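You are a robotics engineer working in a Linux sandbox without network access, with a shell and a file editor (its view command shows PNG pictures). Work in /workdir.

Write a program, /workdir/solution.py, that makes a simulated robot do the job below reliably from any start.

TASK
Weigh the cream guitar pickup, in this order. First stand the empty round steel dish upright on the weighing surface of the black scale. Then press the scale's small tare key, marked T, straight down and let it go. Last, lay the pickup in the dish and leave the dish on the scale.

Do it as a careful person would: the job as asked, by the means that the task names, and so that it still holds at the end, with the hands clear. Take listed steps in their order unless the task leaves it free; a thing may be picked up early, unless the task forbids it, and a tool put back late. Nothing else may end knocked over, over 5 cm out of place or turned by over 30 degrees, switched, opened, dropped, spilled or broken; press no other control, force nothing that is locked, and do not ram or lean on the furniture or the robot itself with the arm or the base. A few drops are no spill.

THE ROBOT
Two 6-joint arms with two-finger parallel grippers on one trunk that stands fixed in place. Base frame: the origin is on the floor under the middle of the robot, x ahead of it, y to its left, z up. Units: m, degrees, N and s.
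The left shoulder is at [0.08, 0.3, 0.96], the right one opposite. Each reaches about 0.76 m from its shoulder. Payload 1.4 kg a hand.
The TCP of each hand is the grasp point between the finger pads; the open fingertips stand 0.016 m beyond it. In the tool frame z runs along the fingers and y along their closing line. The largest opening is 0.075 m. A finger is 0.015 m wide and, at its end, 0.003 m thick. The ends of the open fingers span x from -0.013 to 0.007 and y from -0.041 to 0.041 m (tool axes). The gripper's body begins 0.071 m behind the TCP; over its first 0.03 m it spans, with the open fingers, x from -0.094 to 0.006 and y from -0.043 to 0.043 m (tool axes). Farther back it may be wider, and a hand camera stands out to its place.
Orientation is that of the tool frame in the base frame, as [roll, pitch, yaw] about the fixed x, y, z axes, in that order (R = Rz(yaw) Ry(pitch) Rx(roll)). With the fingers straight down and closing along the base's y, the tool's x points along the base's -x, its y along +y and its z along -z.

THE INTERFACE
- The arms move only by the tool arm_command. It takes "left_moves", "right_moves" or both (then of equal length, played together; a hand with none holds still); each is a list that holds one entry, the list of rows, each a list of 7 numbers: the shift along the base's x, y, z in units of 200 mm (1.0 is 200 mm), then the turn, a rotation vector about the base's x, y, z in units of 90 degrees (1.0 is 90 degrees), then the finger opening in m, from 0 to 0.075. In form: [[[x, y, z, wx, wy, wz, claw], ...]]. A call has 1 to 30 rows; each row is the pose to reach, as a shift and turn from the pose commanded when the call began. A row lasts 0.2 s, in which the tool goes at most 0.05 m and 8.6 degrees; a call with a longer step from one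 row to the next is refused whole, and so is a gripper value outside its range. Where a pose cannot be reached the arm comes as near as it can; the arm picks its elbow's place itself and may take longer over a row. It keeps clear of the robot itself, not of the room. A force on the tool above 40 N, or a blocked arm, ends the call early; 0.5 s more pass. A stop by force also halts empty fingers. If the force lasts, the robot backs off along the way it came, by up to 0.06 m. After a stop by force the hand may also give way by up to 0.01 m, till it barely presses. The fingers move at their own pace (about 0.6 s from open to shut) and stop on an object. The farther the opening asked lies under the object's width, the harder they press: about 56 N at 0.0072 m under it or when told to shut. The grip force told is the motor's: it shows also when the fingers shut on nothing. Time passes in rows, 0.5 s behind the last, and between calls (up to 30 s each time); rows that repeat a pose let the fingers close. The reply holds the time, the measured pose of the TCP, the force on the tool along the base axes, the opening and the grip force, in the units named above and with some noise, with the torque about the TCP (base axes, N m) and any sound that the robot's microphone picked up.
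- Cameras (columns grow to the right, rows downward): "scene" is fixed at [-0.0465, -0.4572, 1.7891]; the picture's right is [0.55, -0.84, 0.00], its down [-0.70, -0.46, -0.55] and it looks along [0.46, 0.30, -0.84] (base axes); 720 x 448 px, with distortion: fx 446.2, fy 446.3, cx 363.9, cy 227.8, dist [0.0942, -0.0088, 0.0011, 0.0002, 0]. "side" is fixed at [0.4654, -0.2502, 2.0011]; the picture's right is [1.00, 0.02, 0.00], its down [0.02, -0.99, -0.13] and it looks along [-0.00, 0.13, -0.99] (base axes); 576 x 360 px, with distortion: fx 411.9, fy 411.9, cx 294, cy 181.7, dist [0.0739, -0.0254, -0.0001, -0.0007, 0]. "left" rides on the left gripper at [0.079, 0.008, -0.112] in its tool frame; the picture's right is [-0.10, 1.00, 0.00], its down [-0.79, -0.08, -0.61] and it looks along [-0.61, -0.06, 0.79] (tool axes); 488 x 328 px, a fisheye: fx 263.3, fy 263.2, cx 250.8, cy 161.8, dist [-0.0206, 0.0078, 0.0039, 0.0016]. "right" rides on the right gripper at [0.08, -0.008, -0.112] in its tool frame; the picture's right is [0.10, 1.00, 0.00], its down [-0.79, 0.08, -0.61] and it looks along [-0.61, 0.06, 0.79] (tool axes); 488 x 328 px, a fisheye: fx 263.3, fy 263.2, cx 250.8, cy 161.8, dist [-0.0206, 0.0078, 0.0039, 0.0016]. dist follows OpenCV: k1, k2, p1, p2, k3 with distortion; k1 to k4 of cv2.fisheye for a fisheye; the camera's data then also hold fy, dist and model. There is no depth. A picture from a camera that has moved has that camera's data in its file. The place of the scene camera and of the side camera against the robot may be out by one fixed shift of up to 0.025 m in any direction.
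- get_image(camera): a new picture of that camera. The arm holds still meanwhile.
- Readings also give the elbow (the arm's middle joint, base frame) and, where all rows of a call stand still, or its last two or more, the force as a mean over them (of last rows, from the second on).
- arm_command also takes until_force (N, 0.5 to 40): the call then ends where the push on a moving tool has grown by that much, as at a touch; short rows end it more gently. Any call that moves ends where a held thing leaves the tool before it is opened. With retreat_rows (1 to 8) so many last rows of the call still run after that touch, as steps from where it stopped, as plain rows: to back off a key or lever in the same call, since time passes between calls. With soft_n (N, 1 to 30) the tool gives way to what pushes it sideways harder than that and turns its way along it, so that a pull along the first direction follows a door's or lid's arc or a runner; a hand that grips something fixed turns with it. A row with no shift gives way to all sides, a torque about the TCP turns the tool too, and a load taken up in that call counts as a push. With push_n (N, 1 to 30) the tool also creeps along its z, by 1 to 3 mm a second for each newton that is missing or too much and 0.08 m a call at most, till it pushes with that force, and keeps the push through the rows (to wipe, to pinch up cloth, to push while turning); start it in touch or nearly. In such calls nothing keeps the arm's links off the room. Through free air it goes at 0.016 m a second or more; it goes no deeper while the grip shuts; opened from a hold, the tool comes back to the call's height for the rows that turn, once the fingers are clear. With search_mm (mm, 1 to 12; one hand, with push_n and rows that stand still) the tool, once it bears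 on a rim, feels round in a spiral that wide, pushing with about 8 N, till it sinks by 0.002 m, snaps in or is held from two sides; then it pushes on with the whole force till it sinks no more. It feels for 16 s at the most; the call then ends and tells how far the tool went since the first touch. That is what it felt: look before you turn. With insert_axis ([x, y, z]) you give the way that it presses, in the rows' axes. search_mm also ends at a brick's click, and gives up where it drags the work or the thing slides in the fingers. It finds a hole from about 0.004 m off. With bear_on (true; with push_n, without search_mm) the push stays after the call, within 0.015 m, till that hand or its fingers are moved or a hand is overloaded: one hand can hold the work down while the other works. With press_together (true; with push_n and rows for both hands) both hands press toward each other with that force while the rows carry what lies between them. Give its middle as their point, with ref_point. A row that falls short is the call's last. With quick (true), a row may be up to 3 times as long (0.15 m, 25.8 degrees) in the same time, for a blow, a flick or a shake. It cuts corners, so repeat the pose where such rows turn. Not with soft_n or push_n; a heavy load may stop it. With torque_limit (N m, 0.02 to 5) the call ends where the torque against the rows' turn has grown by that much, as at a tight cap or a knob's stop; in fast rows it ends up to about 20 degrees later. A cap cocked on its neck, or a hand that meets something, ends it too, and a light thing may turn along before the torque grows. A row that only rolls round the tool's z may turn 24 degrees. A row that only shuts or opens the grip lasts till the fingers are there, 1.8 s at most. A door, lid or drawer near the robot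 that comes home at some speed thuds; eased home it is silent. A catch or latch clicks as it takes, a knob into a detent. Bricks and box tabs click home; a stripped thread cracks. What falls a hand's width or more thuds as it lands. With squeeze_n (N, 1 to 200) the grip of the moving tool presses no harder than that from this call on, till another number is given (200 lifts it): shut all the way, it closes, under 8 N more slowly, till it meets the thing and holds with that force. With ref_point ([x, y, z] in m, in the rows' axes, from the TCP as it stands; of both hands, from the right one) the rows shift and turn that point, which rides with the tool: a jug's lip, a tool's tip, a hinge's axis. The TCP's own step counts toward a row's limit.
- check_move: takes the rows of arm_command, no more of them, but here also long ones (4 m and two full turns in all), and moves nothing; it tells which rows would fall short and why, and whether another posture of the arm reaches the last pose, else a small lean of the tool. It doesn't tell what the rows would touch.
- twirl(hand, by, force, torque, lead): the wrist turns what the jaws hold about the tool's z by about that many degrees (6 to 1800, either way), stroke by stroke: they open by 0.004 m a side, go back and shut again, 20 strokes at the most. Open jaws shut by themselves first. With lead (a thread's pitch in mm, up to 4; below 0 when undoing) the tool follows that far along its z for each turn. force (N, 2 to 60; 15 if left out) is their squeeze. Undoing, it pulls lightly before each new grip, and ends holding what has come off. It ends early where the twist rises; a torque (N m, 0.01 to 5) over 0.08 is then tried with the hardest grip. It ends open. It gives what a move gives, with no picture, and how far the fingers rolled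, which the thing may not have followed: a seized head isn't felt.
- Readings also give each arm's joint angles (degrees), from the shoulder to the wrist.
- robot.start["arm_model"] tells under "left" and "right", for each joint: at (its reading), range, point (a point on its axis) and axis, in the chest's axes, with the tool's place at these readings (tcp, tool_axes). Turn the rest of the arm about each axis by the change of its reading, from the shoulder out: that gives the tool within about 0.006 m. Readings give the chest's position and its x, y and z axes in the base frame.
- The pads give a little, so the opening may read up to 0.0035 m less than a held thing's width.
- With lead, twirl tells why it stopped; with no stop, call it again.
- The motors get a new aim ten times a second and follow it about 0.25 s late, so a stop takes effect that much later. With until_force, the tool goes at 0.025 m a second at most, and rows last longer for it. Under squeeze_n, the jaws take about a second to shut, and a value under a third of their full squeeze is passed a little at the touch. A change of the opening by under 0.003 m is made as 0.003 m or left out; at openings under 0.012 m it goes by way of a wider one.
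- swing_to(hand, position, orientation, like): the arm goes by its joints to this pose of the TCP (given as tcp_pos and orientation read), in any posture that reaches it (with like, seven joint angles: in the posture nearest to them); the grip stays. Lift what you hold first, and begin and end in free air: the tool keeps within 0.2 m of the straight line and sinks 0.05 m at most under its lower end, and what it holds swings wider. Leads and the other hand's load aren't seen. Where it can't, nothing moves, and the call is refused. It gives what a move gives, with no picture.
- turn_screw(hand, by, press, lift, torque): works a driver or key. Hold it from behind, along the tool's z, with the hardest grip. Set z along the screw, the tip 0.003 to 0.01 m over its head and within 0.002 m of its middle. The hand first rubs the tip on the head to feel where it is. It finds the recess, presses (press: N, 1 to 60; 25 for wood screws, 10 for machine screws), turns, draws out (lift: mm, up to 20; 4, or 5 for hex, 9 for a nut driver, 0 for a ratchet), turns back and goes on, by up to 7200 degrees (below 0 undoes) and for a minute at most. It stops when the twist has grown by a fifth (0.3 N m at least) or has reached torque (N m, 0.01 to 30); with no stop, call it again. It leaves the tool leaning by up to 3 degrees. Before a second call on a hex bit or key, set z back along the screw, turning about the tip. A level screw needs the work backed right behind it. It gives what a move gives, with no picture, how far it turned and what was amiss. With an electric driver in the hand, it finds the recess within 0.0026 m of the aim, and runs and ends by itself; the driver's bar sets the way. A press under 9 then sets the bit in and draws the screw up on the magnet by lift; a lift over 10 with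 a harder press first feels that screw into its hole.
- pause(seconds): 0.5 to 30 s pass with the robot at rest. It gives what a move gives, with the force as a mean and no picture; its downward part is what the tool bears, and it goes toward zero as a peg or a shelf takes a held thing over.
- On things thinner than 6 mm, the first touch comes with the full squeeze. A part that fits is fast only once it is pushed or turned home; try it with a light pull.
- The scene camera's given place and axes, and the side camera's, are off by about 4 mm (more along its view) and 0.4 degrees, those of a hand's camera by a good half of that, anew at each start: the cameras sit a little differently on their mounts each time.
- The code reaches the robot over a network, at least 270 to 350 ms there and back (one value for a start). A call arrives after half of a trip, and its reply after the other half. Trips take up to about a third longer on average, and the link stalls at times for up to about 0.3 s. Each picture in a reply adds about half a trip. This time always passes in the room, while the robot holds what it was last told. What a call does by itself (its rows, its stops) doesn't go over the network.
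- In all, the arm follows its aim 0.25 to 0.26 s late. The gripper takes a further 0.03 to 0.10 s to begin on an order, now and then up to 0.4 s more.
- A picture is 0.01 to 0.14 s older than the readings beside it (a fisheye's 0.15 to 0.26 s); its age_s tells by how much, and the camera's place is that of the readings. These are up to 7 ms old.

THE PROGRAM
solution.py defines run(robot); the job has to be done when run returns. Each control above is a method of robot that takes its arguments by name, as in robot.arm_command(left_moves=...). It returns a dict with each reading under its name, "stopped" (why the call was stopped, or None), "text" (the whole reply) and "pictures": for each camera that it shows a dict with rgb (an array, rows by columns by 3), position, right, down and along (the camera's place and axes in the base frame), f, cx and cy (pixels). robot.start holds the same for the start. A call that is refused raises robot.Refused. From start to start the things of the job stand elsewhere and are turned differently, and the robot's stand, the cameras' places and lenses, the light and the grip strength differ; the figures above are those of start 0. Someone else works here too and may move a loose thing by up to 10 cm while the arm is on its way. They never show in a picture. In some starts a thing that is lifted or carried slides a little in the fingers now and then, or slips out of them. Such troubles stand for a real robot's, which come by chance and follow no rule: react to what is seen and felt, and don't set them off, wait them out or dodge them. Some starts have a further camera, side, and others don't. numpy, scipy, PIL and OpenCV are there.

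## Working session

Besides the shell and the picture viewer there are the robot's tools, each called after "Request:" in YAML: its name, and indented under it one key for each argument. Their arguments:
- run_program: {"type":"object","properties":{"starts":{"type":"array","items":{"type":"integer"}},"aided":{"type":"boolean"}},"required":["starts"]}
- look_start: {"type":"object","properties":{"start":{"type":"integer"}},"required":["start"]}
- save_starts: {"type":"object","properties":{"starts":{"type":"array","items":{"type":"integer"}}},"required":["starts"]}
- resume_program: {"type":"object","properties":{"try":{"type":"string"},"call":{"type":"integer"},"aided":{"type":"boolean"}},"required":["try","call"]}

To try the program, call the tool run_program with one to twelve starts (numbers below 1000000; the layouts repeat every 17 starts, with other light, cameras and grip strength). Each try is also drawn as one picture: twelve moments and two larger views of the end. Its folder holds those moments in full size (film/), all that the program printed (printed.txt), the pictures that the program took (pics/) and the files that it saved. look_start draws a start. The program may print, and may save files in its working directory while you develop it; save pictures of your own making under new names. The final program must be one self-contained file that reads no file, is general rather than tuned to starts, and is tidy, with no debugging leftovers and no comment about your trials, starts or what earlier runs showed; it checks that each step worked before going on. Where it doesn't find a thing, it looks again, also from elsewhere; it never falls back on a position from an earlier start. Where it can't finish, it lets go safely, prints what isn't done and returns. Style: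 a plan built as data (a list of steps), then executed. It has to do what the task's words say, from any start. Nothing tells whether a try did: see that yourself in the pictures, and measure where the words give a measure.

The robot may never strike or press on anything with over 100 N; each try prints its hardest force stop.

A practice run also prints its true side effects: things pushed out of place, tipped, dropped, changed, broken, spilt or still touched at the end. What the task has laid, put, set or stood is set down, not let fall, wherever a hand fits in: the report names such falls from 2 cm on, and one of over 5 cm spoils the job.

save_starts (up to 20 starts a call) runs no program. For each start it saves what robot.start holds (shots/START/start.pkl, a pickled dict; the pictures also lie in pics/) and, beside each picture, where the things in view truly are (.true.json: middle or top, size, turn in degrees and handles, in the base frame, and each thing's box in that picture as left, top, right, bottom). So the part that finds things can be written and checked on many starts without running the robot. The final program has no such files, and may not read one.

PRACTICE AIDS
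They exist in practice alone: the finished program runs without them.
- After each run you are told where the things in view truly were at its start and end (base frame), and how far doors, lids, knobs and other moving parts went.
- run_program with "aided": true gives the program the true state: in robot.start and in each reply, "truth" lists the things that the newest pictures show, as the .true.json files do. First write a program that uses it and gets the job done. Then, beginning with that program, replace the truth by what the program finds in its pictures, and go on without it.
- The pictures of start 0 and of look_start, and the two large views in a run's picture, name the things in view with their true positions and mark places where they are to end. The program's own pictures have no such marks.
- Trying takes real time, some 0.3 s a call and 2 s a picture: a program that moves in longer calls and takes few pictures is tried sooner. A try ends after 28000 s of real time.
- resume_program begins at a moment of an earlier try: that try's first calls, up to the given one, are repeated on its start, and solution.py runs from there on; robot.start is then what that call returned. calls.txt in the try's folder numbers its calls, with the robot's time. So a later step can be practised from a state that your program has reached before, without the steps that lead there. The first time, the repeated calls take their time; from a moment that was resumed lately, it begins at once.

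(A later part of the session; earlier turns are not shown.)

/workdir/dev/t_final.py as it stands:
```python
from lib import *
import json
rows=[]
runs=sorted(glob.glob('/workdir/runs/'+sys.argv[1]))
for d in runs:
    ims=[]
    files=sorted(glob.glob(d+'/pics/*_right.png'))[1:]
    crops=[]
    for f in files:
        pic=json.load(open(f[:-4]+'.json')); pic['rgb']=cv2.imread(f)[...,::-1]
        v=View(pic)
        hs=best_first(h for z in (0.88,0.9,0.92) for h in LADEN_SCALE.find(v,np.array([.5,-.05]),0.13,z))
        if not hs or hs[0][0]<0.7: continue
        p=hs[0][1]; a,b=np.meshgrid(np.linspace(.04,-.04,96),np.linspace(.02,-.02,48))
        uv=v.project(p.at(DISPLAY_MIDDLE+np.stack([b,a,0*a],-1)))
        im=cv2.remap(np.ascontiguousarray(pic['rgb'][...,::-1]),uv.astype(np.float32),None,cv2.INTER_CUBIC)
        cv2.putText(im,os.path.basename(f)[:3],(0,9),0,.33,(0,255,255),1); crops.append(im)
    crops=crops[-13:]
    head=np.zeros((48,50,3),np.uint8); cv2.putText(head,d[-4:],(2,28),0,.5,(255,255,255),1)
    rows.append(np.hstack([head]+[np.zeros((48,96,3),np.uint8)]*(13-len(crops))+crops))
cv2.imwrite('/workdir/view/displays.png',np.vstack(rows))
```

Request:
run_program:
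  starts: [5009,5010,5011,5012,5013,5014,5015,5016]
  aided: false

```text
start 5009: the program ran to its end; ended at 201 s after 79 calls; force stops 0; side effects: none; picture: runs/041_start5009/film.png
truly, at the start (base frame, m): steel parts dish middle [0.553, -0.414, 0.921], turned 30.0 degrees; bench scale pan top [0.608, 0.014, 0.918], turned -90.0 degrees; bench scale tare button middle [0.504, -0.041, 0.919], slid to -0.0 (shut 0.0, open 0.002); cream humbucker pickup middle [0.573, -0.165, 0.909], turned -174.0 degrees; parts dish top [0.553, -0.414, 0.914], turned 30.0 degrees; bench scale middle [0.59, 0.014, 0.909], turned -90.0 degrees
truly, at the end (base frame, m): steel parts dish middle [0.608, 0.019, 0.939], turned 102.0 degrees; bench scale pan top [0.608, 0.014, 0.918], turned -90.0 degrees; bench scale tare button middle [0.504, -0.041, 0.919], slid to -0.0 (shut 0.0, open 0.002); cream humbucker pickup middle [0.604, 0.015, 0.941], turned -150.0 degrees; parts dish top [0.608, 0.019, 0.932], turned 102.0 degrees; bench scale middle [0.59, 0.014, 0.909], turned -90.0 degrees; amber control knob middle [0.795, -0.362, 0.993], turned -180.0 degrees; black control knob middle [0.794, -0.265, 0.993], turned -180.0 degrees; third second parts cabinet drawer middle [0.813, -0.361, 1.002], slid to 0.0 (shut 0.0, open 0.125); second second parts cabinet drawer middle [0.813, -0.361, 1.075], slid to 0.0 (shut 0.0, open 0.125); third left parts cabinet drawer middle [0.813, -0.264, 1.002], slid to 0.0 (shut 0.0, open 0.125); second left parts cabinet drawer middle [0.813, -0.264, 1.075], slid to 0.0 (shut 0.0, open 0.125); bottom second parts cabinet drawer middle [0.813, -0.361, 0.929], slid to 0.0 (shut 0.0, open 0.125); third third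 parts cabinet drawer middle [0.813, -0.458, 1.002], slid to 0.0 (shut 0.0, open 0.125); second third parts cabinet drawer middle [0.813, -0.458, 1.075], slid to 0.0 (shut 0.0, open 0.125); top second parts cabinet drawer middle [0.813, -0.361, 1.148], slid to 0.0 (shut 0.0, open 0.125)
truly, parts that move: bench scale tare button slides from 0 (shut) to 2 (open) mm: -0 at the start, -0 to 2 on the way, -0 at the end; third second parts cabinet drawer slides from 0 (shut) to 125 (open) mm: 0 at the start, 0 to 0 on the way, 0 at the end; second second parts cabinet drawer slides from 0 (shut) to 125 (open) mm: 0 at the start, 0 to 0 on the way, 0 at the end; third left parts cabinet drawer slides from 0 (shut) to 125 (open) mm: 0 at the start, 0 to 0 on the way, 0 at the end; second left parts cabinet drawer slides from 0 (shut) to 125 (open) mm: 0 at the start, 0 to 0 on the way, 0 at the end; bottom second parts cabinet drawer slides from 0 (shut) to 125 (open) mm: 0 at the start, 0 to 0 on the way, 0 at the end; third third parts cabinet drawer slides from 0 (shut) to 125 (open) mm: 0 at the start, 0 to 0 on the way, 0 at the end; bottom left parts cabinet drawer slides from 0 (shut) to 125 (open) mm: 0 at the start, 0 to 0 on the way, 0 at the end
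Done: the pickup lies in the dish on the tared scale.

start 5010: the program ran to its end; ended at 253 s after 103 calls; force stops 0; side effects: none; picture: runs/041_start5010/film.png
truly, at the start (base frame, m): steel parts dish middle [0.612, -0.409, 0.921], turned 99.0 degrees; bench scale pan top [0.608, 0.031, 0.918], turned -90.0 degrees; bench scale tare button middle [0.504, -0.024, 0.919], slid to -0.0 (shut 0.0, open 0.002); cream humbucker pickup middle [0.586, -0.236, 0.909], turned -18.0 degrees; parts dish top [0.612, -0.409, 0.914], turned 99.0 degrees; bench scale middle [0.59, 0.031, 0.909], turned -90.0 degrees
truly, at the end (base frame, m): steel parts dish middle [0.611, 0.036, 0.939], turned 159.0 degrees; bench scale pan top [0.608, 0.031, 0.918], turned -90.0 degrees; bench scale tare button middle [0.504, -0.024, 0.919], slid to -0.0 (shut 0.0, open 0.002); cream humbucker pickup middle [0.611, 0.034, 0.941], turned 32.0 degrees; parts dish top [0.611, 0.036, 0.932], turned 159.0 degrees; bench scale middle [0.59, 0.031, 0.909], turned -90.0 degrees; amber control knob middle [0.795, -0.362, 0.993], turned -180.0 degrees; potentiometer middle [0.794, -0.362, 1.073], turned 180.0 degrees; potentiometer middle [0.794, -0.265, 1.073], turned 180.0 degrees; black control knob middle [0.794, -0.265, 0.993], turned -180.0 degrees; third second parts cabinet drawer middle [0.813, -0.361, 1.002], slid to 0.0 (shut 0.0, open 0.125); second second parts cabinet drawer middle [0.813, -0.361, 1.075], slid to 0.0 (shut 0.0, open 0.125); third left parts cabinet drawer middle [0.813, -0.264, 1.002], slid to 0.0 (shut 0.0, open 0.125); second left parts cabinet drawer middle [0.813, -0.264, 1.075], slid to 0.0 (shut 0.0, open 0.125); bottom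 second parts cabinet drawer middle [0.813, -0.361, 0.929], slid to 0.0 (shut 0.0, open 0.125); third third parts cabinet drawer middle [0.813, -0.458, 1.002], slid to 0.0 (shut 0.0, open 0.125)
truly, parts that move: bench scale tare button slides from 0 (shut) to 2 (open) mm: -0 at the start, -0 to 2 on the way, -0 at the end; third second parts cabinet drawer slides from 0 (shut) to 125 (open) mm: 0 at the start, 0 to 0 on the way, 0 at the end; second second parts cabinet drawer slides from 0 (shut) to 125 (open) mm: 0 at the start, 0 to 0 on the way, 0 at the end; third left parts cabinet drawer slides from 0 (shut) to 125 (open) mm: 0 at the start, 0 to 0 on the way, 0 at the end; second left parts cabinet drawer slides from 0 (shut) to 125 (open) mm: 0 at the start, 0 to 0 on the way, 0 at the end; bottom second parts cabinet drawer slides from 0 (shut) to 125 (open) mm: 0 at the start, 0 to 0 on the way, 0 at the end; third third parts cabinet drawer slides from 0 (shut) to 125 (open) mm: 0 at the start, 0 to 0 on the way, 0 at the end; bottom left parts cabinet drawer slides from 0 (shut) to 125 (open) mm: 0 at the start, 0 to 0 on the way, 0 at the end
Trying to lay the pickup in the dish: the move ended early: stopped in row 8 (right hand): the held thing left the tool; the commanded pose is now the measured one.
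Trying to lay the pickup in the dish: the move ended early: stopped in row 9 (right hand): the held thing left the tool; the commanded pose is now the measured one.
Done: the pickup lies in the dish on the tared scale.

start 5011: the program ran to its end; ended at 214 s after 90 calls; force stops 0; side effects: none; picture: runs/041_start5011/film.png
truly, at the start (base frame, m): steel parts dish middle [0.632, -0.316, 0.921], turned -16.0 degrees; bench scale pan top [0.608, 0.013, 0.918], turned -90.0 degrees; bench scale tare button middle [0.504, -0.042, 0.919], slid to -0.0 (shut 0.0, open 0.002); cream humbucker pickup middle [0.676, -0.15, 0.909], turned -32.0 degrees; parts dish top [0.632, -0.316, 0.914], turned -16.0 degrees; bench scale middle [0.59, 0.013, 0.909], turned -90.0 degrees
truly, at the end (base frame, m): steel parts dish middle [0.608, 0.013, 0.939], turned -3.0 degrees; bench scale pan top [0.608, 0.013, 0.918], turned -90.0 degrees; bench scale tare button middle [0.504, -0.042, 0.919], slid to -0.0 (shut 0.0, open 0.002); cream humbucker pickup middle [0.617, 0.019, 0.941], turned 29.0 degrees; parts dish top [0.608, 0.013, 0.932], turned -3.0 degrees; bench scale middle [0.59, 0.013, 0.909], turned -90.0 degrees; amber control knob middle [0.795, -0.362, 0.993], turned -180.0 degrees; black control knob middle [0.794, -0.265, 0.993], turned -180.0 degrees; neck screw middle [0.778, -0.268, 0.915], turned -171.0 degrees; third second parts cabinet drawer middle [0.813, -0.361, 1.002], slid to 0.0 (shut 0.0, open 0.125); second second parts cabinet drawer middle [0.813, -0.361, 1.075], slid to 0.0 (shut 0.0, open 0.125); third left parts cabinet drawer middle [0.813, -0.264, 1.002], slid to 0.0 (shut 0.0, open 0.125); second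 left parts cabinet drawer middle [0.813, -0.264, 1.075], slid to 0.0 (shut 0.0, open 0.125); bottom second parts cabinet drawer middle [0.813, -0.361, 0.929], slid to 0.0 (shut 0.0, open 0.125); top second parts cabinet drawer middle [0.813, -0.361, 1.148], slid to 0.0 (shut 0.0, open 0.125); third third parts cabinet drawer middle [0.813, -0.458, 1.002], slid to 0.0 (shut 0.0, open 0.125)
truly, parts that move: bench scale tare button slides from 0 (shut) to 2 (open) mm: -0 at the start, -0 to 2 on the way, -0 at the end; third second parts cabinet drawer slides from 0 (shut) to 125 (open) mm: 0 at the start, 0 to 0 on the way, 0 at the end; second second parts cabinet drawer slides from 0 (shut) to 125 (open) mm: 0 at the start, 0 to 0 on the way, 0 at the end; third left parts cabinet drawer slides from 0 (shut) to 125 (open) mm: 0 at the start, 0 to 0 on the way, 0 at the end; bottom second parts cabinet drawer slides from 0 (shut) to 125 (open) mm: 0 at the start, 0 to 0 on the way, 0 at the end; second left parts cabinet drawer slides from 0 (shut) to 125 (open) mm: 0 at the start, 0 to 0 on the way, 0 at the end; bottom left parts cabinet drawer slides from 0 (shut) to 125 (open) mm: 0 at the start, 0 to 0 on the way, 0 at the end; top left parts cabinet drawer slides from 0 (shut) to 125 (open) mm: 0 at the start, 0 to 0 on the way, 0 at the end
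Done: the pickup lies in the dish on the tared scale.

start 5012: the program ran to its end; ended at 200 s after 78 calls; force stops 0; side effects: none; picture: runs/041_start5012/film.png
truly, at the start (base frame, m): steel parts dish middle [0.628, -0.487, 0.921], turned 10.0 degrees; bench scale pan top [0.608, -0.062, 0.918], turned -90.0 degrees; bench scale tare button middle [0.504, -0.117, 0.919], slid to -0.0 (shut 0.0, open 0.002); cream humbucker pickup middle [0.628, -0.232, 0.909], turned -87.0 degrees; parts dish top [0.628, -0.487, 0.914], turned 10.0 degrees; bench scale middle [0.59, -0.062, 0.909], turned -90.0 degrees
truly, at the end (base frame, m): steel parts dish middle [0.606, -0.059, 0.939], turned 55.0 degrees; bench scale pan top [0.608, -0.062, 0.918], turned -90.0 degrees; bench scale tare button middle [0.504, -0.117, 0.919], slid to -0.0 (shut 0.0, open 0.002); cream humbucker pickup middle [0.603, -0.062, 0.941], turned -67.0 degrees; parts dish top [0.606, -0.059, 0.932], turned 55.0 degrees; bench scale middle [0.59, -0.062, 0.909], turned -90.0 degrees; potentiometer middle [0.794, -0.362, 1.073], turned 180.0 degrees; amber control knob middle [0.795, -0.362, 0.993], turned -180.0 degrees; black control knob middle [0.794, -0.265, 0.993], turned -180.0 degrees; third second parts cabinet drawer middle [0.813, -0.361, 1.002], slid to 0.0 (shut 0.0, open 0.125); second second parts cabinet drawer middle [0.813, -0.361, 1.075], slid to 0.0 (shut 0.0, open 0.125); third left parts cabinet drawer middle [0.813, -0.264, 1.002], slid to 0.0 (shut 0.0, open 0.125); second left parts cabinet drawer middle [0.813, -0.264, 1.075], slid to 0.0 (shut 0.0, open 0.125); bottom second parts cabinet drawer middle [0.813, -0.361, 0.929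], slid to 0.0 (shut 0.0, open 0.125); third third parts cabinet drawer middle [0.813, -0.458, 1.002], slid to 0.0 (shut 0.0, open 0.125); top second parts cabinet drawer middle [0.813, -0.361, 1.148], slid to 0.0 (shut 0.0, open 0.125)
truly, parts that move: bench scale tare button slides from 0 (shut) to 2 (open) mm: -0 at the start, -0 to 2 on the way, -0 at the end; third second parts cabinet drawer slides from 0 (shut) to 125 (open) mm: 0 at the start, 0 to 0 on the way, 0 at the end; second second parts cabinet drawer slides from 0 (shut) to 125 (open) mm: 0 at the start, 0 to 0 on the way, 0 at the end; third left parts cabinet drawer slides from 0 (shut) to 125 (open) mm: 0 at the start, 0 to 0 on the way, 0 at the end; second left parts cabinet drawer slides from 0 (shut) to 125 (open) mm: 0 at the start, 0 to 0 on the way, 0 at the end; bottom second parts cabinet drawer slides from 0 (shut) to 125 (open) mm: 0 at the start, 0 to 0 on the way, 0 at the end; third third parts cabinet drawer slides from 0 (shut) to 125 (open) mm: 0 at the start, 0 to 0 on the way, 0 at the end; bottom left parts cabinet drawer slides from 0 (shut) to 125 (open) mm: 0 at the start, 0 to 0 on the way, 0 at the end
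Done: the pickup lies in the dish on the tared scale.

start 5013: the program ran to its end; ended at 188 s after 75 calls; force stops 0; side effects: none; picture: runs/041_start5013/film.png
truly, at the start (base frame, m): steel parts dish middle [0.629, -0.303, 0.921], turned -45.0 degrees; bench scale pan top [0.608, 0.011, 0.918], turned -90.0 degrees; bench scale tare button middle [0.504, -0.044, 0.919], slid to -0.0 (shut 0.0, open 0.002); cream humbucker pickup middle [0.694, -0.154, 0.909], turned -167.0 degrees; parts dish top [0.629, -0.303, 0.914], turned -45.0 degrees; bench scale middle [0.59, 0.011, 0.909], turned -90.0 degrees; bottom left parts cabinet drawer middle [0.813, -0.264, 0.929], slid to 0.0 (shut 0.0, open 0.125); bottom second parts cabinet drawer middle [0.813, -0.361, 0.929], slid to 0.0 (shut 0.0, open 0.125); third left parts cabinet drawer middle [0.813, -0.264, 1.002], slid to 0.0 (shut 0.0, open 0.125); third second parts cabinet drawer middle [0.813, -0.361, 1.002], slid to 0.0 (shut 0.0, open 0.125); right cupboard door middle [0.457, -0.425, 0.47], turned to 0.0 degrees (shut 0.0, open 105.0); tremolo spring middle [0.8, -0.482, 0.916], turned -171.0 degrees; spare bridge post middle [0.8, -0.459, 0.995], turned -171.0 degrees; tremolo spring middle [0.812, -0.458, 0.916], turned -180.0 degrees; bottom third parts cabinet drawer middle [0.813, -0.458, 0.929], slid to 0.0 (shut 0.0, open 0.125); spare bridge post middle [0.812, -0.435, 0.995], turned 180.0 degrees
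truly, at the end (base frame, m): steel parts dish middle [0.609, 0.014, 0.939], turned -5.0 degrees; bench scale pan top [0.608, 0.011, 0.918], turned -90.0 degrees; bench scale tare button middle [0.504, -0.044, 0.919], slid to -0.0 (shut 0.0, open 0.002); cream humbucker pickup middle [0.607, 0.012, 0.941], turned -149.0 degrees; parts dish top [0.609, 0.014, 0.932], turned -5.0 degrees; bench scale middle [0.59, 0.011, 0.909], turned -90.0 degrees; amber control knob middle [0.795, -0.362, 0.993], turned -180.0 degrees; black control knob middle [0.794, -0.265, 0.993], turned -180.0 degrees; third second parts cabinet drawer middle [0.813, -0.361, 1.002], slid to 0.0 (shut 0.0, open 0.125); second second parts cabinet drawer middle [0.813, -0.361, 1.075], slid to 0.0 (shut 0.0, open 0.125); third left parts cabinet drawer middle [0.813, -0.264, 1.002], slid to 0.0 (shut 0.0, open 0.125); second left parts cabinet drawer middle [0.813, -0.264, 1.075], slid to 0.0 (shut 0.0, open 0.125); bottom second parts cabinet drawer middle [0.813, -0.361, 0.929], slid to 0.0 (shut 0.0, open 0.125); third third parts cabinet drawer middle [0.813, -0.458, 1.002], slid to 0.0 (shut 0.0, open 0.125); top second parts cabinet drawer middle [0.813, -0.361, 1.148], slid to 0.0 (shut 0.0, open 0.125); second third parts cabinet drawer middle [0.813, -0.458, 1.075], slid to 0.0 (shut 0.0, open 0.125)
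truly, parts that move: bench scale tare button slides from 0 (shut) to 2 (open) mm: -0 at the start, -0 to 2 on the way, -0 at the end; bottom left parts cabinet drawer slides from 0 (shut) to 125 (open) mm: 0 at the start, 0 to 0 on the way, 0 at the end; bottom second parts cabinet drawer slides from 0 (shut) to 125 (open) mm: 0 at the start, 0 to 0 on the way, 0 at the end; third left parts cabinet drawer slides from 0 (shut) to 125 (open) mm: 0 at the start, 0 to 0 on the way, 0 at the end; third second parts cabinet drawer slides from 0 (shut) to 125 (open) mm: 0 at the start, 0 to 0 on the way, 0 at the end; right cupboard door turns from 0 (shut) to 105 (open) degrees: 0 at the start, 0 to 0 on the way, 0 at the end; bottom third parts cabinet drawer slides from 0 (shut) to 125 (open) mm: 0 at the start, 0 to 0 on the way, 0 at the end; second left parts cabinet drawer slides from 0 (shut) to 125 (open) mm: 0 at the start, 0 to 0 on the way, 0 at the end
Done: the pickup lies in the dish on the tared scale.

start 5014: the program ran to its end; ended at 198 s after 82 calls; force stops 0; side effects: none; picture: runs/041_start5014/film.png
truly, at the start (base frame, m): steel parts dish middle [0.57, -0.362, 0.921], turned -96.0 degrees; bench scale pan top [0.664, -0.02, 0.918], turned -90.0 degrees; bench scale tare button middle [0.56, -0.075, 0.919], slid to -0.0 (shut 0.0, open 0.002); cream humbucker pickup middle [0.693, -0.285, 0.909], turned 90.0 degrees; parts dish top [0.57, -0.362, 0.914], turned -96.0 degrees; bench scale middle [0.646, -0.02, 0.909], turned -90.0 degrees
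truly, at the end (base frame, m): steel parts dish middle [0.667, -0.016, 0.939], turned -14.0 degrees; bench scale pan top [0.664, -0.02, 0.918], turned -90.0 degrees; bench scale tare button middle [0.56, -0.075, 0.919], slid to -0.0 (shut 0.0, open 0.002); cream humbucker pickup middle [0.655, -0.019, 0.941], turned 114.0 degrees; parts dish top [0.667, -0.016, 0.932], turned -14.0 degrees; amber control knob middle [0.795, -0.362, 0.993], turned -180.0 degrees; potentiometer middle [0.794, -0.362, 1.073], turned 180.0 degrees; bench scale middle [0.646, -0.02, 0.909], turned -90.0 degrees; third second parts cabinet drawer middle [0.813, -0.361, 1.002], slid to 0.0 (shut 0.0, open 0.125); second second parts cabinet drawer middle [0.813, -0.361, 1.075], slid to 0.0 (shut 0.0, open 0.125); third left parts cabinet drawer middle [0.813, -0.264, 1.002], slid to 0.0 (shut 0.0, open 0.125); bottom second parts cabinet drawer middle [0.813, -0.361, 0.929], slid to 0.0 (shut 0.0, open 0.125); second left parts cabinet drawer middle [0.813, -0.264, 1.075], slid to 0.0 (shut 0.0, open 0.125); third third parts cabinet drawer middle [0.813, -0.458, 1.002], slid to 0.0 (shut 0.0, open 0.125); second third parts cabinet drawer middle [0.813, -0.458, 1.075], slid to 0.0 (shut 0.0, open 0.125); top second parts cabinet drawer middle [0.813, -0.361, 1.148], slid to 0.0 (shut 0.0, open 0.125)
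truly, parts that move: bench scale tare button slides from 0 (shut) to 2 (open) mm: -0 at the start, -0 to 2 on the way, -0 at the end; third second parts cabinet drawer slides from 0 (shut) to 125 (open) mm: 0 at the start, 0 to 0 on the way, 0 at the end; second second parts cabinet drawer slides from 0 (shut) to 125 (open) mm: 0 at the start, 0 to 0 on the way, 0 at the end; third left parts cabinet drawer slides from 0 (shut) to 125 (open) mm: 0 at the start, 0 to 0 on the way, 0 at the end; second left parts cabinet drawer slides from 0 (shut) to 125 (open) mm: 0 at the start, 0 to 0 on the way, 0 at the end; bottom second parts cabinet drawer slides from 0 (shut) to 125 (open) mm: 0 at the start, 0 to 0 on the way, 0 at the end; bottom left parts cabinet drawer slides from 0 (shut) to 125 (open) mm: 0 at the start, 0 to 0 on the way, 0 at the end; top left parts cabinet drawer slides from 0 (shut) to 125 (open) mm: 0 at the start, 0 to 0 on the way, 0 at the end
Done: the pickup lies in the dish on the tared scale.

start 5015: the program ran to its end; ended at 211 s after 85 calls; force stops 0; side effects: none; picture: runs/041_start5015/film.png
truly, at the start (base frame, m): steel parts dish middle [0.529, -0.377, 0.921], turned -102.0 degrees; bench scale pan top [0.608, 0.03, 0.918], turned -90.0 degrees; bench scale tare button middle [0.504, -0.025, 0.919], slid to -0.0 (shut 0.0, open 0.002); cream humbucker pickup middle [0.644, -0.17, 0.909], turned 64.0 degrees; parts dish top [0.529, -0.377, 0.914], turned -102.0 degrees; bench scale middle [0.59, 0.03, 0.909], turned -90.0 degrees
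truly, at the end (base frame, m): steel parts dish middle [0.608, 0.029, 0.939], turned -30.0 degrees; bench scale pan top [0.608, 0.03, 0.918], turned -90.0 degrees; bench scale tare button middle [0.504, -0.025, 0.919], slid to -0.0 (shut 0.0, open 0.002); cream humbucker pickup middle [0.608, 0.025, 0.941], turned 118.0 degrees; parts dish top [0.608, 0.029, 0.932], turned -30.0 degrees; bench scale middle [0.59, 0.03, 0.909], turned -90.0 degrees; amber control knob middle [0.795, -0.362, 0.993], turned -180.0 degrees; black control knob middle [0.794, -0.265, 0.993], turned -180.0 degrees; neck screw middle [0.778, -0.268, 0.915], turned -171.0 degrees; third second parts cabinet drawer middle [0.813, -0.361, 1.002], slid to 0.0 (shut 0.0, open 0.125); second second parts cabinet drawer middle [0.813, -0.361, 1.075], slid to 0.0 (shut 0.0, open 0.125); third left parts cabinet drawer middle [0.813, -0.264, 1.002], slid to 0.0 (shut 0.0, open 0.125); second left parts cabinet drawer middle [0.813, -0.264, 1.075], slid to 0.0 (shut 0.0, open 0.125); bottom second parts cabinet drawer middle [0.813, -0.361, 0.929], slid to 0.0 (shut 0.0, open 0.125); third third parts cabinet drawer middle [0.813, -0.458, 1.002], slid to 0.0 (shut 0.0, open 0.125); top second parts cabinet drawer middle [0.813, -0.361, 1.148], slid to 0.0 (shut 0.0, open 0.125)
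truly, parts that move: bench scale tare button slides from 0 (shut) to 2 (open) mm: -0 at the start, -0 to 2 on the way, -0 at the end; third second parts cabinet drawer slides from 0 (shut) to 125 (open) mm: 0 at the start, 0 to 0 on the way, 0 at the end; second second parts cabinet drawer slides from 0 (shut) to 125 (open) mm: 0 at the start, 0 to 0 on the way, 0 at the end; third left parts cabinet drawer slides from 0 (shut) to 125 (open) mm: 0 at the start, 0 to 0 on the way, 0 at the end; second left parts cabinet drawer slides from 0 (shut) to 125 (open) mm: 0 at the start, 0 to 0 on the way, 0 at the end; bottom second parts cabinet drawer slides from 0 (shut) to 125 (open) mm: 0 at the start, 0 to 0 on the way, 0 at the end; bottom left parts cabinet drawer slides from 0 (shut) to 125 (open) mm: 0 at the start, 0 to 0 on the way, 0 at the end; top left parts cabinet drawer slides from 0 (shut) to 125 (open) mm: 0 at the start, 0 to 0 on the way, 0 at the end
Done: the pickup lies in the dish on the tared scale.

start 5016: the program ran to its end; ended at 207 s after 88 calls; force stops 0; side effects: none; picture: runs/041_start5016/film.png
truly, at the start (base frame, m): steel parts dish middle [0.636, -0.367, 0.921], turned -14.0 degrees; bench scale pan top [0.608, 0.016, 0.918], turned -90.0 degrees; bench scale tare button middle [0.504, -0.039, 0.919], slid to -0.0 (shut 0.0, open 0.002); cream humbucker pickup middle [0.687, -0.21, 0.909], turned 98.0 degrees; parts dish top [0.636, -0.367, 0.914], turned -14.0 degrees; bench scale middle [0.59, 0.016, 0.909], turned -90.0 degrees
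truly, at the end (base frame, m): steel parts dish middle [0.608, 0.017, 0.939], turned 36.0 degrees; bench scale pan top [0.608, 0.016, 0.918], turned -90.0 degrees; bench scale tare button middle [0.504, -0.039, 0.919], slid to -0.0 (shut 0.0, open 0.002); cream humbucker pickup middle [0.607, 0.021, 0.941], turned 120.0 degrees; parts dish top [0.608, 0.017, 0.932], turned 36.0 degrees; bench scale middle [0.59, 0.016, 0.909], turned -90.0 degrees; amber control knob middle [0.795, -0.362, 0.993], turned -180.0 degrees; black control knob middle [0.794, -0.265, 0.993], turned -180.0 degrees; neck screw middle [0.778, -0.268, 0.915], turned -171.0 degrees; third second parts cabinet drawer middle [0.813, -0.361, 1.002], slid to 0.0 (shut 0.0, open 0.125); second second parts cabinet drawer middle [0.813, -0.361, 1.075], slid to 0.0 (shut 0.0, open 0.125); third left parts cabinet drawer middle [0.813, -0.264, 1.002], slid to 0.0 (shut 0.0, open 0.125); second left parts cabinet drawer middle [0.813, -0.264, 1.075], slid to 0.0 (shut 0.0, open 0.125); bottom second parts cabinet drawer middle [0.813, -0.361, 0.929], slid to 0.0 (shut 0.0, open 0.125); third third parts cabinet drawer middle [0.813, -0.458, 1.002], slid to 0.0 (shut 0.0, open 0.125); second third parts cabinet drawer middle [0.813, -0.458, 1.075], slid to 0.0 (shut 0.0, open 0.125)
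truly, parts that move: bench scale tare button slides from 0 (shut) to 2 (open) mm: -0 at the start, -0 to 2 on the way, -0 at the end; third second parts cabinet drawer slides from 0 (shut) to 125 (open) mm: 0 at the start, 0 to 0 on the way, 0 at the end; second second parts cabinet drawer slides from 0 (shut) to 125 (open) mm: 0 at the start, 0 to 0 on the way, 0 at the end; third left parts cabinet drawer slides from 0 (shut) to 125 (open) mm: 0 at the start, 0 to 0 on the way, 0 at the end; second left parts cabinet drawer slides from 0 (shut) to 125 (open) mm: 0 at the start, 0 to 0 on the way, 0 at the end; bottom second parts cabinet drawer slides from 0 (shut) to 125 (open) mm: 0 at the start, 0 to 0 on the way, 0 at the end; bottom left parts cabinet drawer slides from 0 (shut) to 125 (open) mm: 0 at the start, 0 to 0 on the way, 0 at the end; top left parts cabinet drawer slides from 0 (shut) to 125 (open) mm: 0 at the start, 0 to 0 on the way, 0 at the end
Done: the pickup lies in the dish on the tared scale.
```

```bash
cd /workdir/dev; python3 t_final.py "04[01]_*"; ls -la /workdir/solution.py; wc -l /workdir/solution.py; python3 -m py_compile /workdir/solution.py && echo compiled; grep -nE "open\(|pickle|truth|imwrite|\.save\(|np\.load|imread" /workdir/solution.py
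```

```text
-rw-r--r-- 1 agent agent 73366 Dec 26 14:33 /workdir/solution.py
1537 /workdir/solution.py
compiled
```

View /workdir/view/displays.png

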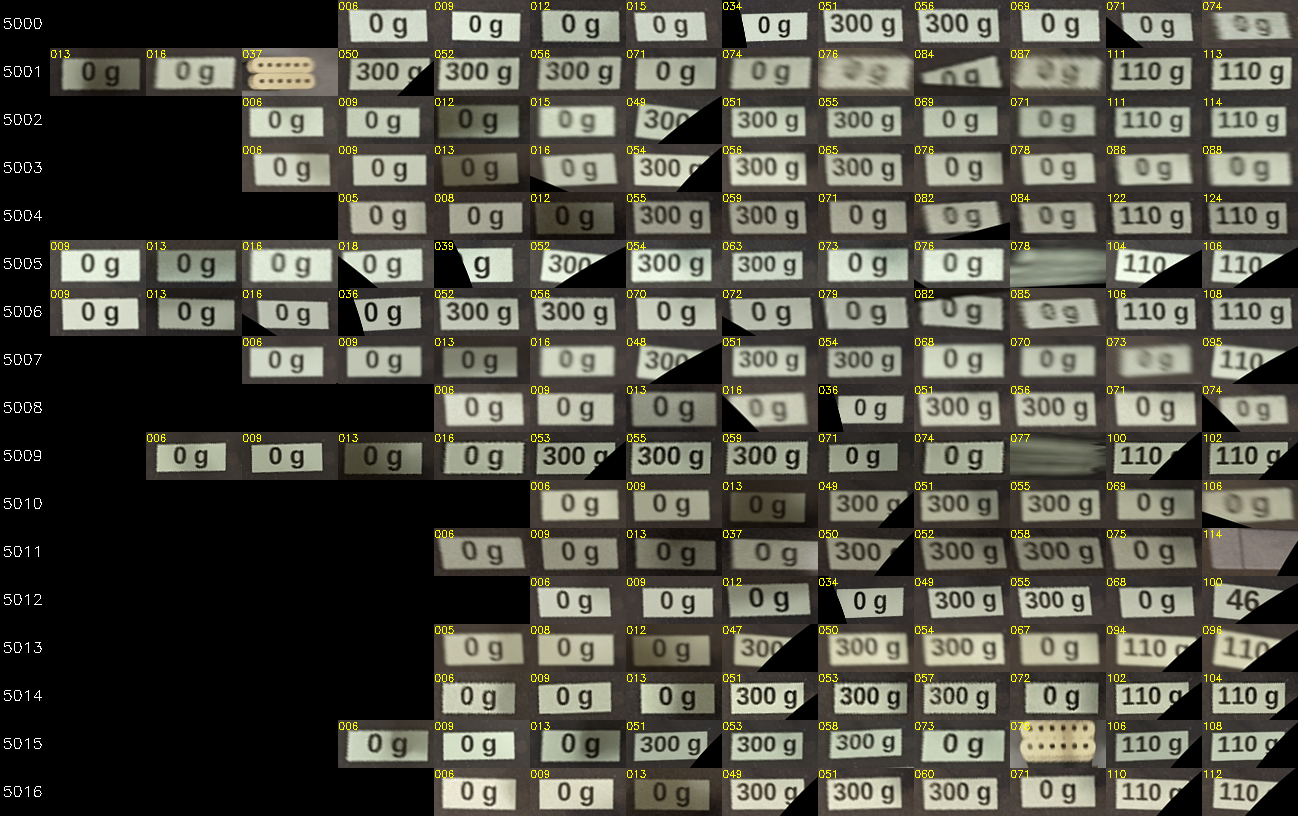

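```bash
cd /workdir; cat dev/t_final.py; ls -la view/displays.png; ls -d */04[01]_* 2>/dev/null | head -30
```

```text
from lib import *
import json
rows=[]
runs=sorted(glob.glob('/workdir/runs/'+sys.argv[1]))
for d in runs:
    ims=[]
    files=sorted(glob.glob(d+'/pics/*_right.png'))[1:]
    crops=[]
    for f in files:
        pic=json.load(open(f[:-4]+'.json')); pic['rgb']=cv2.imread(f)[...,::-1]
        v=View(pic)
        hs=best_first(h for z in (0.88,0.9,0.92) for h in LADEN_SCALE.find(v,np.array([.5,-.05]),0.13,z))
        if not hs or hs[0][0]<0.7: continue
        p=hs[0][1]; a,b=np.meshgrid(np.linspace(.04,-.04,96),np.linspace(.02,-.02,48))
        uv=v.project(p.at(DISPLAY_MIDDLE+np.stack([b,a,0*a],-1)))
        im=cv2.remap(np.ascontiguousarray(pic['rgb'][...,::-1]),uv.astype(np.float32),None,cv2.INTER_CUBIC)
        cv2.putText(im,os.path.basename(f)[:3],(0,9),0,.33,(0,255,255),1); crops.append(im)
    crops=crops[-13:]
    head=np.zeros((48,50,3),np.uint8); cv2.putText(head,d[-4:],(2,28),0,.5,(255,255,255),1)
    rows.append(np.hstack([head]+[np.zeros((48,96,3),np.uint8)]*(13-len(crops))+crops))
cv2.imwrite('/workdir/view/displays.png',np.vstack(rows))
-rw-r--r-- 1 agent agent 1385097 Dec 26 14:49 view/displays.png
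runs/040_start5000
runs/040_start5001
runs/040_start5002
runs/040_start5003
runs/040_start5004
runs/040_start5005
runs/040_start5006
runs/040_start5007
runs/040_start5008
runs/041_start5009
runs/041_start5010
runs/041_start5011
runs/041_start5012
runs/041_start5013
runs/041_start5014
runs/041_start5015
runs/041_start5016
```

```bash
cd /workdir/runs/041_start5012; ls . pics film; cat printed.txt; tail -25 calls.txt | cut -c1-260
```

```text
.:
calls.txt
film
film.png
pics
printed.txt
solution.py

film:
00_0s.png
01_17s.png
02_46s.png
03_60s.png
04_72s.png
05_87s.png
06_105s.png
07_117s.png
08_135s.png
09_159s.png
10_188s.png
11_200s.png

pics:
000_left.json
000_left.png
000_right.json
000_right.png
000_scene.json
000_scene.png
000_side.json
000_side.png
006_right.json
006_right.png
009_right.json
009_right.png
012_right.json
012_right.png
015_right.json
015_right.png
018_right.json
018_right.png
021_right.json
021_right.png
030_right.json
030_right.png
034_right.json
034_right.png
047_right.json
047_right.png
049_right.json
049_right.png
055_right.json
055_right.png
068_right.json
068_right.png
070_right.json
070_right.png
073_right.json
073_right.png
076_right.json
076_right.png
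086_right.json
086_right.png
098_right.json
098_right.png
100_right.json
100_right.png
Done: the pickup lies in the dish on the tared scale.
54 148.9 s get_image
55 152.2 s arm_command
56 153.7 s arm_command
57 154.1 s get_image
58 156.1 s arm_command
59 158.6 s arm_command
60 160.8 s arm_command
61 163.3 s arm_command
62 164.8 s arm_command
63 168.8 s arm_command
64 170.4 s arm_command
65 170.8 s get_image
66 173.8 s arm_command
67 175.8 s arm_command
68 178.2 s arm_command
69 180.5 s arm_command
70 182.0 s arm_command
71 183.9 s arm_command
72 185.4 s arm_command
73 187.9 s arm_command
74 189.6 s arm_command
75 190.0 s get_image
76 192.3 s arm_command
77 192.7 s get_image
78 200.2 s arm_command
```

```bash
cd /workdir/runs; for s in 040_start5000 040_start5003 040_start5008 041_start5010 041_start5011; do echo "== $s"; ls $s; ls $s/pics/*.png | tail -6; tail -4 $s/printed.txt; done
```

```text
== 040_start5000
calls.txt
film
film.png
pics
printed.txt
solution.py
040_start5000/pics/071_right.png
040_start5000/pics/074_right.png
040_start5000/pics/078_right.png
040_start5000/pics/088_right.png
040_start5000/pics/101_right.png
040_start5000/pics/104_right.png
Done: the pickup lies in the dish on the tared scale.
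== 040_start5003
calls.txt
film
film.png
pics
printed.txt
solution.py
040_start5003/pics/091_right.png
040_start5003/pics/108_right.png
040_start5003/pics/111_right.png
040_start5003/pics/124_right.png
040_start5003/pics/138_right.png
040_start5003/pics/140_right.png
Trying to lay the pickup in the dish: the pickup is not where it was.
Trying to lay the pickup in the dish: the move ended early: stopped in row 8 (right hand): the held thing left the tool; the commanded pose is now the measured one.
Done: the pickup lies in the dish on the tared scale.
== 040_start5008
calls.txt
film
film.png
pics
printed.txt
solution.py
040_start5008/pics/071_right.png
040_start5008/pics/074_right.png
040_start5008/pics/076_right.png
040_start5008/pics/086_right.png
040_start5008/pics/098_right.png
040_start5008/pics/100_right.png
Done: the pickup lies in the dish on the tared scale.
== 041_start5010
calls.txt
film
film.png
pics
printed.txt
solution.py
041_start5010/pics/089_right.png
041_start5010/pics/103_right.png
041_start5010/pics/106_right.png
041_start5010/pics/115_right.png
041_start5010/pics/128_right.png
041_start5010/pics/130_right.png
Trying to lay the pickup in the dish: the move ended early: stopped in row 8 (right hand): the held thing left the tool; the commanded pose is now the measured one.
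Trying to lay the pickup in the dish: the move ended early: stopped in row 9 (right hand): the held thing left the tool; the commanded pose is now the measured one.
Done: the pickup lies in the dish on the tared scale.
== 041_start5011
calls.txt
film
film.png
pics
printed.txt
solution.py
041_start5011/pics/075_right.png
041_start5011/pics/078_right.png
041_start5011/pics/081_right.png
041_start5011/pics/100_right.png
041_start5011/pics/112_right.png
041_start5011/pics/114_right.png
Done: the pickup lies in the dish on the tared scale.
```

```bash
cd /workdir/runs; python3 - <<'E'
import cv2,glob,json,numpy as np
rows=[]
for s in ['041_start5012','040_start5000','040_start5003','040_start5008','041_start5010','041_start5011']:
    fs=sorted(glob.glob(s+'/pics/*_right.png'))[-2:]
    ims=[]
    for f in fs:
        im=cv2.imread(f); im=cv2.resize(im,(488,328))
        cv2.putText(im,s[-4:]+' '+f.split('/')[-1][:3],(4,16),0,.55,(0,255,255),2); ims.append(im)
    rows.append(np.hstack(ims))
cv2.imwrite('/workdir/view/last_two.png',np.vstack([np.hstack(rows[i:i+2]) for i in (0,2,4)]))
E
```

```text
(no output)
```

View /workdir/view/last_two.png

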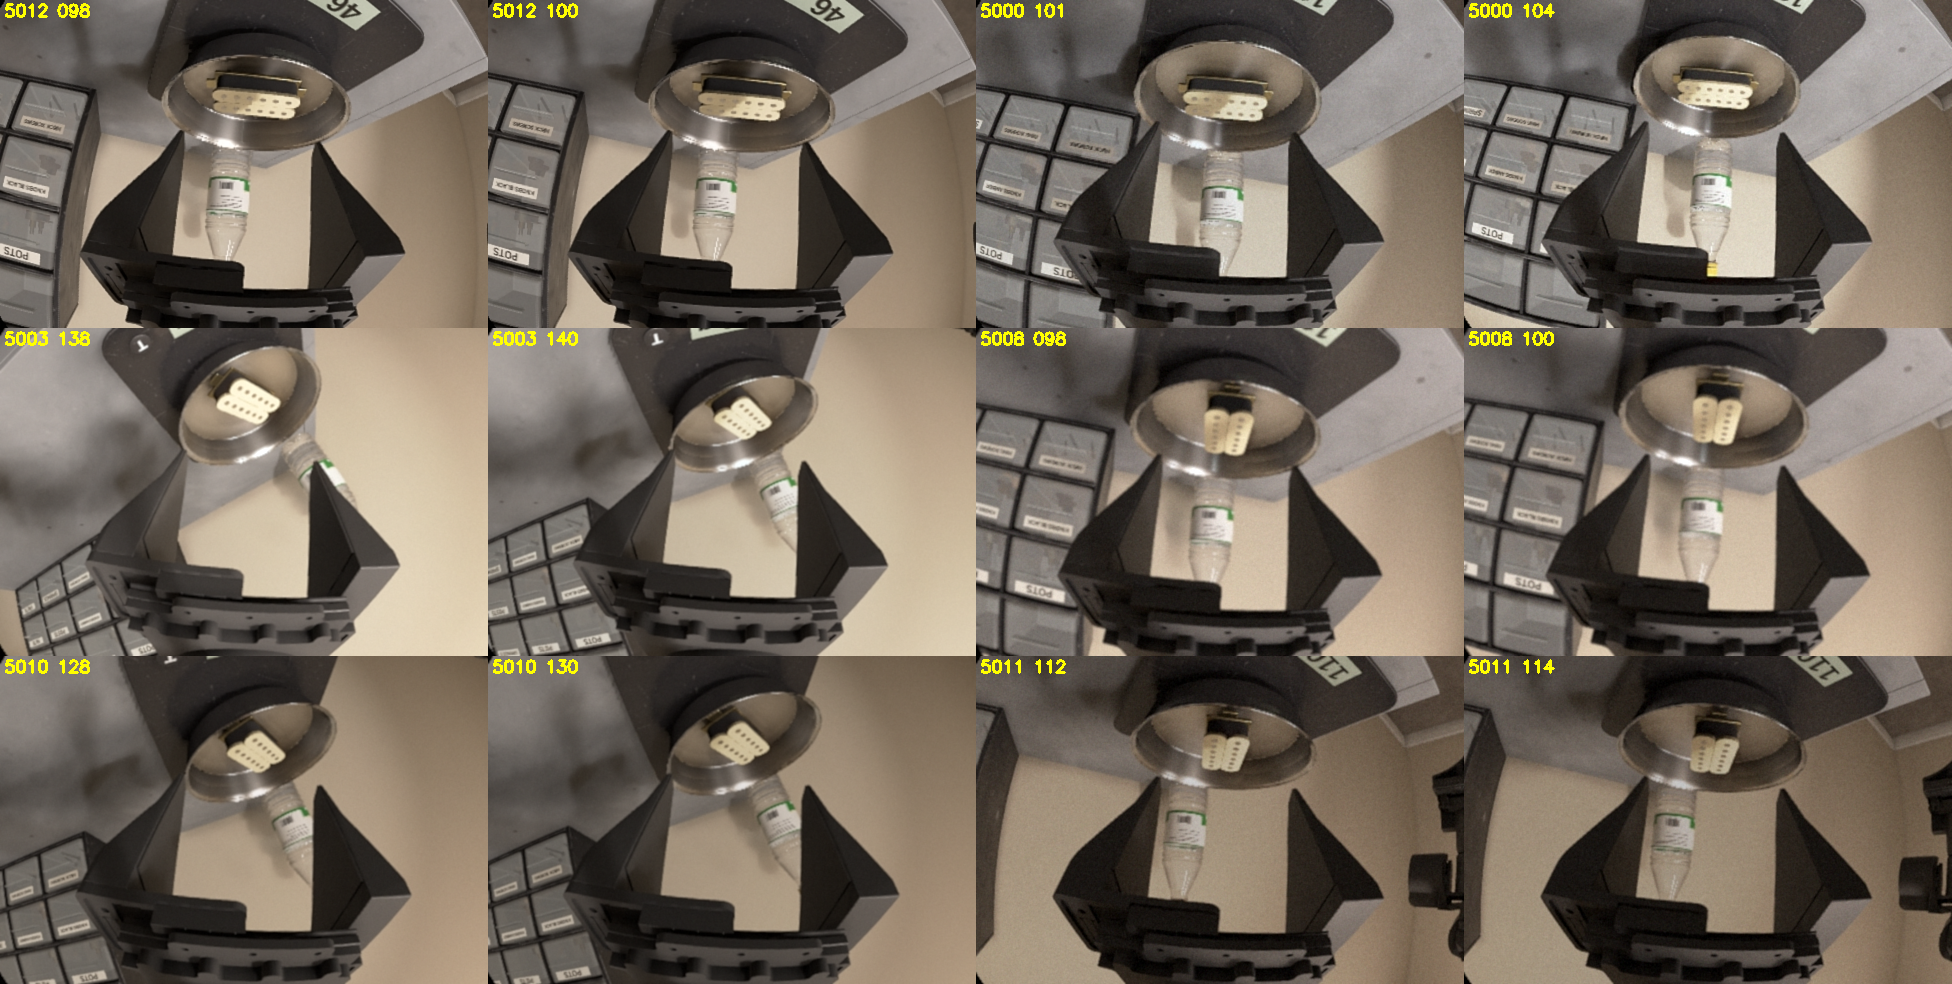

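View /workdir/runs/041_start5012/film.png

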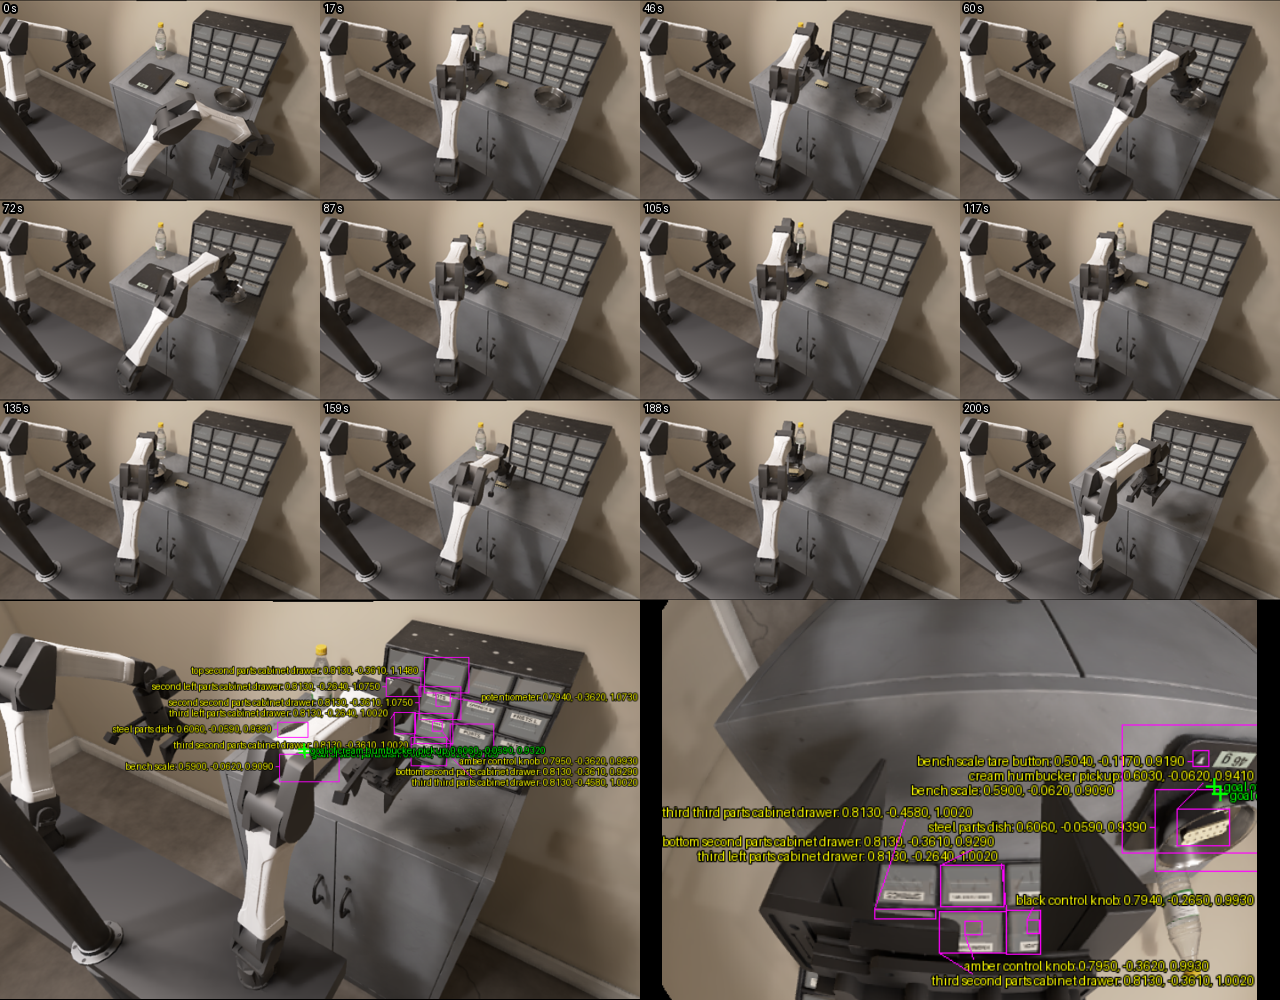

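```bash
cd /workdir/runs/041_start5012; cat calls.txt | sed -n 30,60p; python3 - <<'E'
import cv2,glob,numpy as np
ims=[]
for n in ['049','055','068','070','073','076']:
    im=cv2.imread(f'pics/{n}_right.png'); im=cv2.resize(im,None,fx=1.3,fy=1.3,interpolation=cv2.INTER_CUBIC)
    cv2.putText(im,n,(4,16),0,.55,(0,255,255),2); ims.append(im)
cv2.imwrite('/workdir/view/t5012.png',np.vstack([np.hstack(ims[:3]),np.hstack(ims[3:])]))
E
```

```text
30 97.9 s arm_command
31 100.1 s arm_command
32 104.7 s arm_command
33 105.1 s get_image
34 108.0 s arm_command
35 108.4 s get_image
36 111.0 s arm_command
37 113.3 s arm_command
38 115.0 s arm_command
39 116.5 s arm_command
40 116.9 s get_image
41 119.8 s arm_command
42 121.4 s arm_command
43 122.9 s arm_command
44 125.5 s arm_command
45 128.0 s arm_command
46 129.9 s arm_command
47 132.0 s arm_command
48 134.6 s arm_command
49 136.6 s arm_command
50 137.0 s get_image
51 140.9 s arm_command
52 141.2 s get_image
53 148.6 s arm_command
54 148.9 s get_image
55 152.2 s arm_command
56 153.7 s arm_command
57 154.1 s get_image
58 156.1 s arm_command
59 158.6 s arm_command
60 160.8 s arm_command
```

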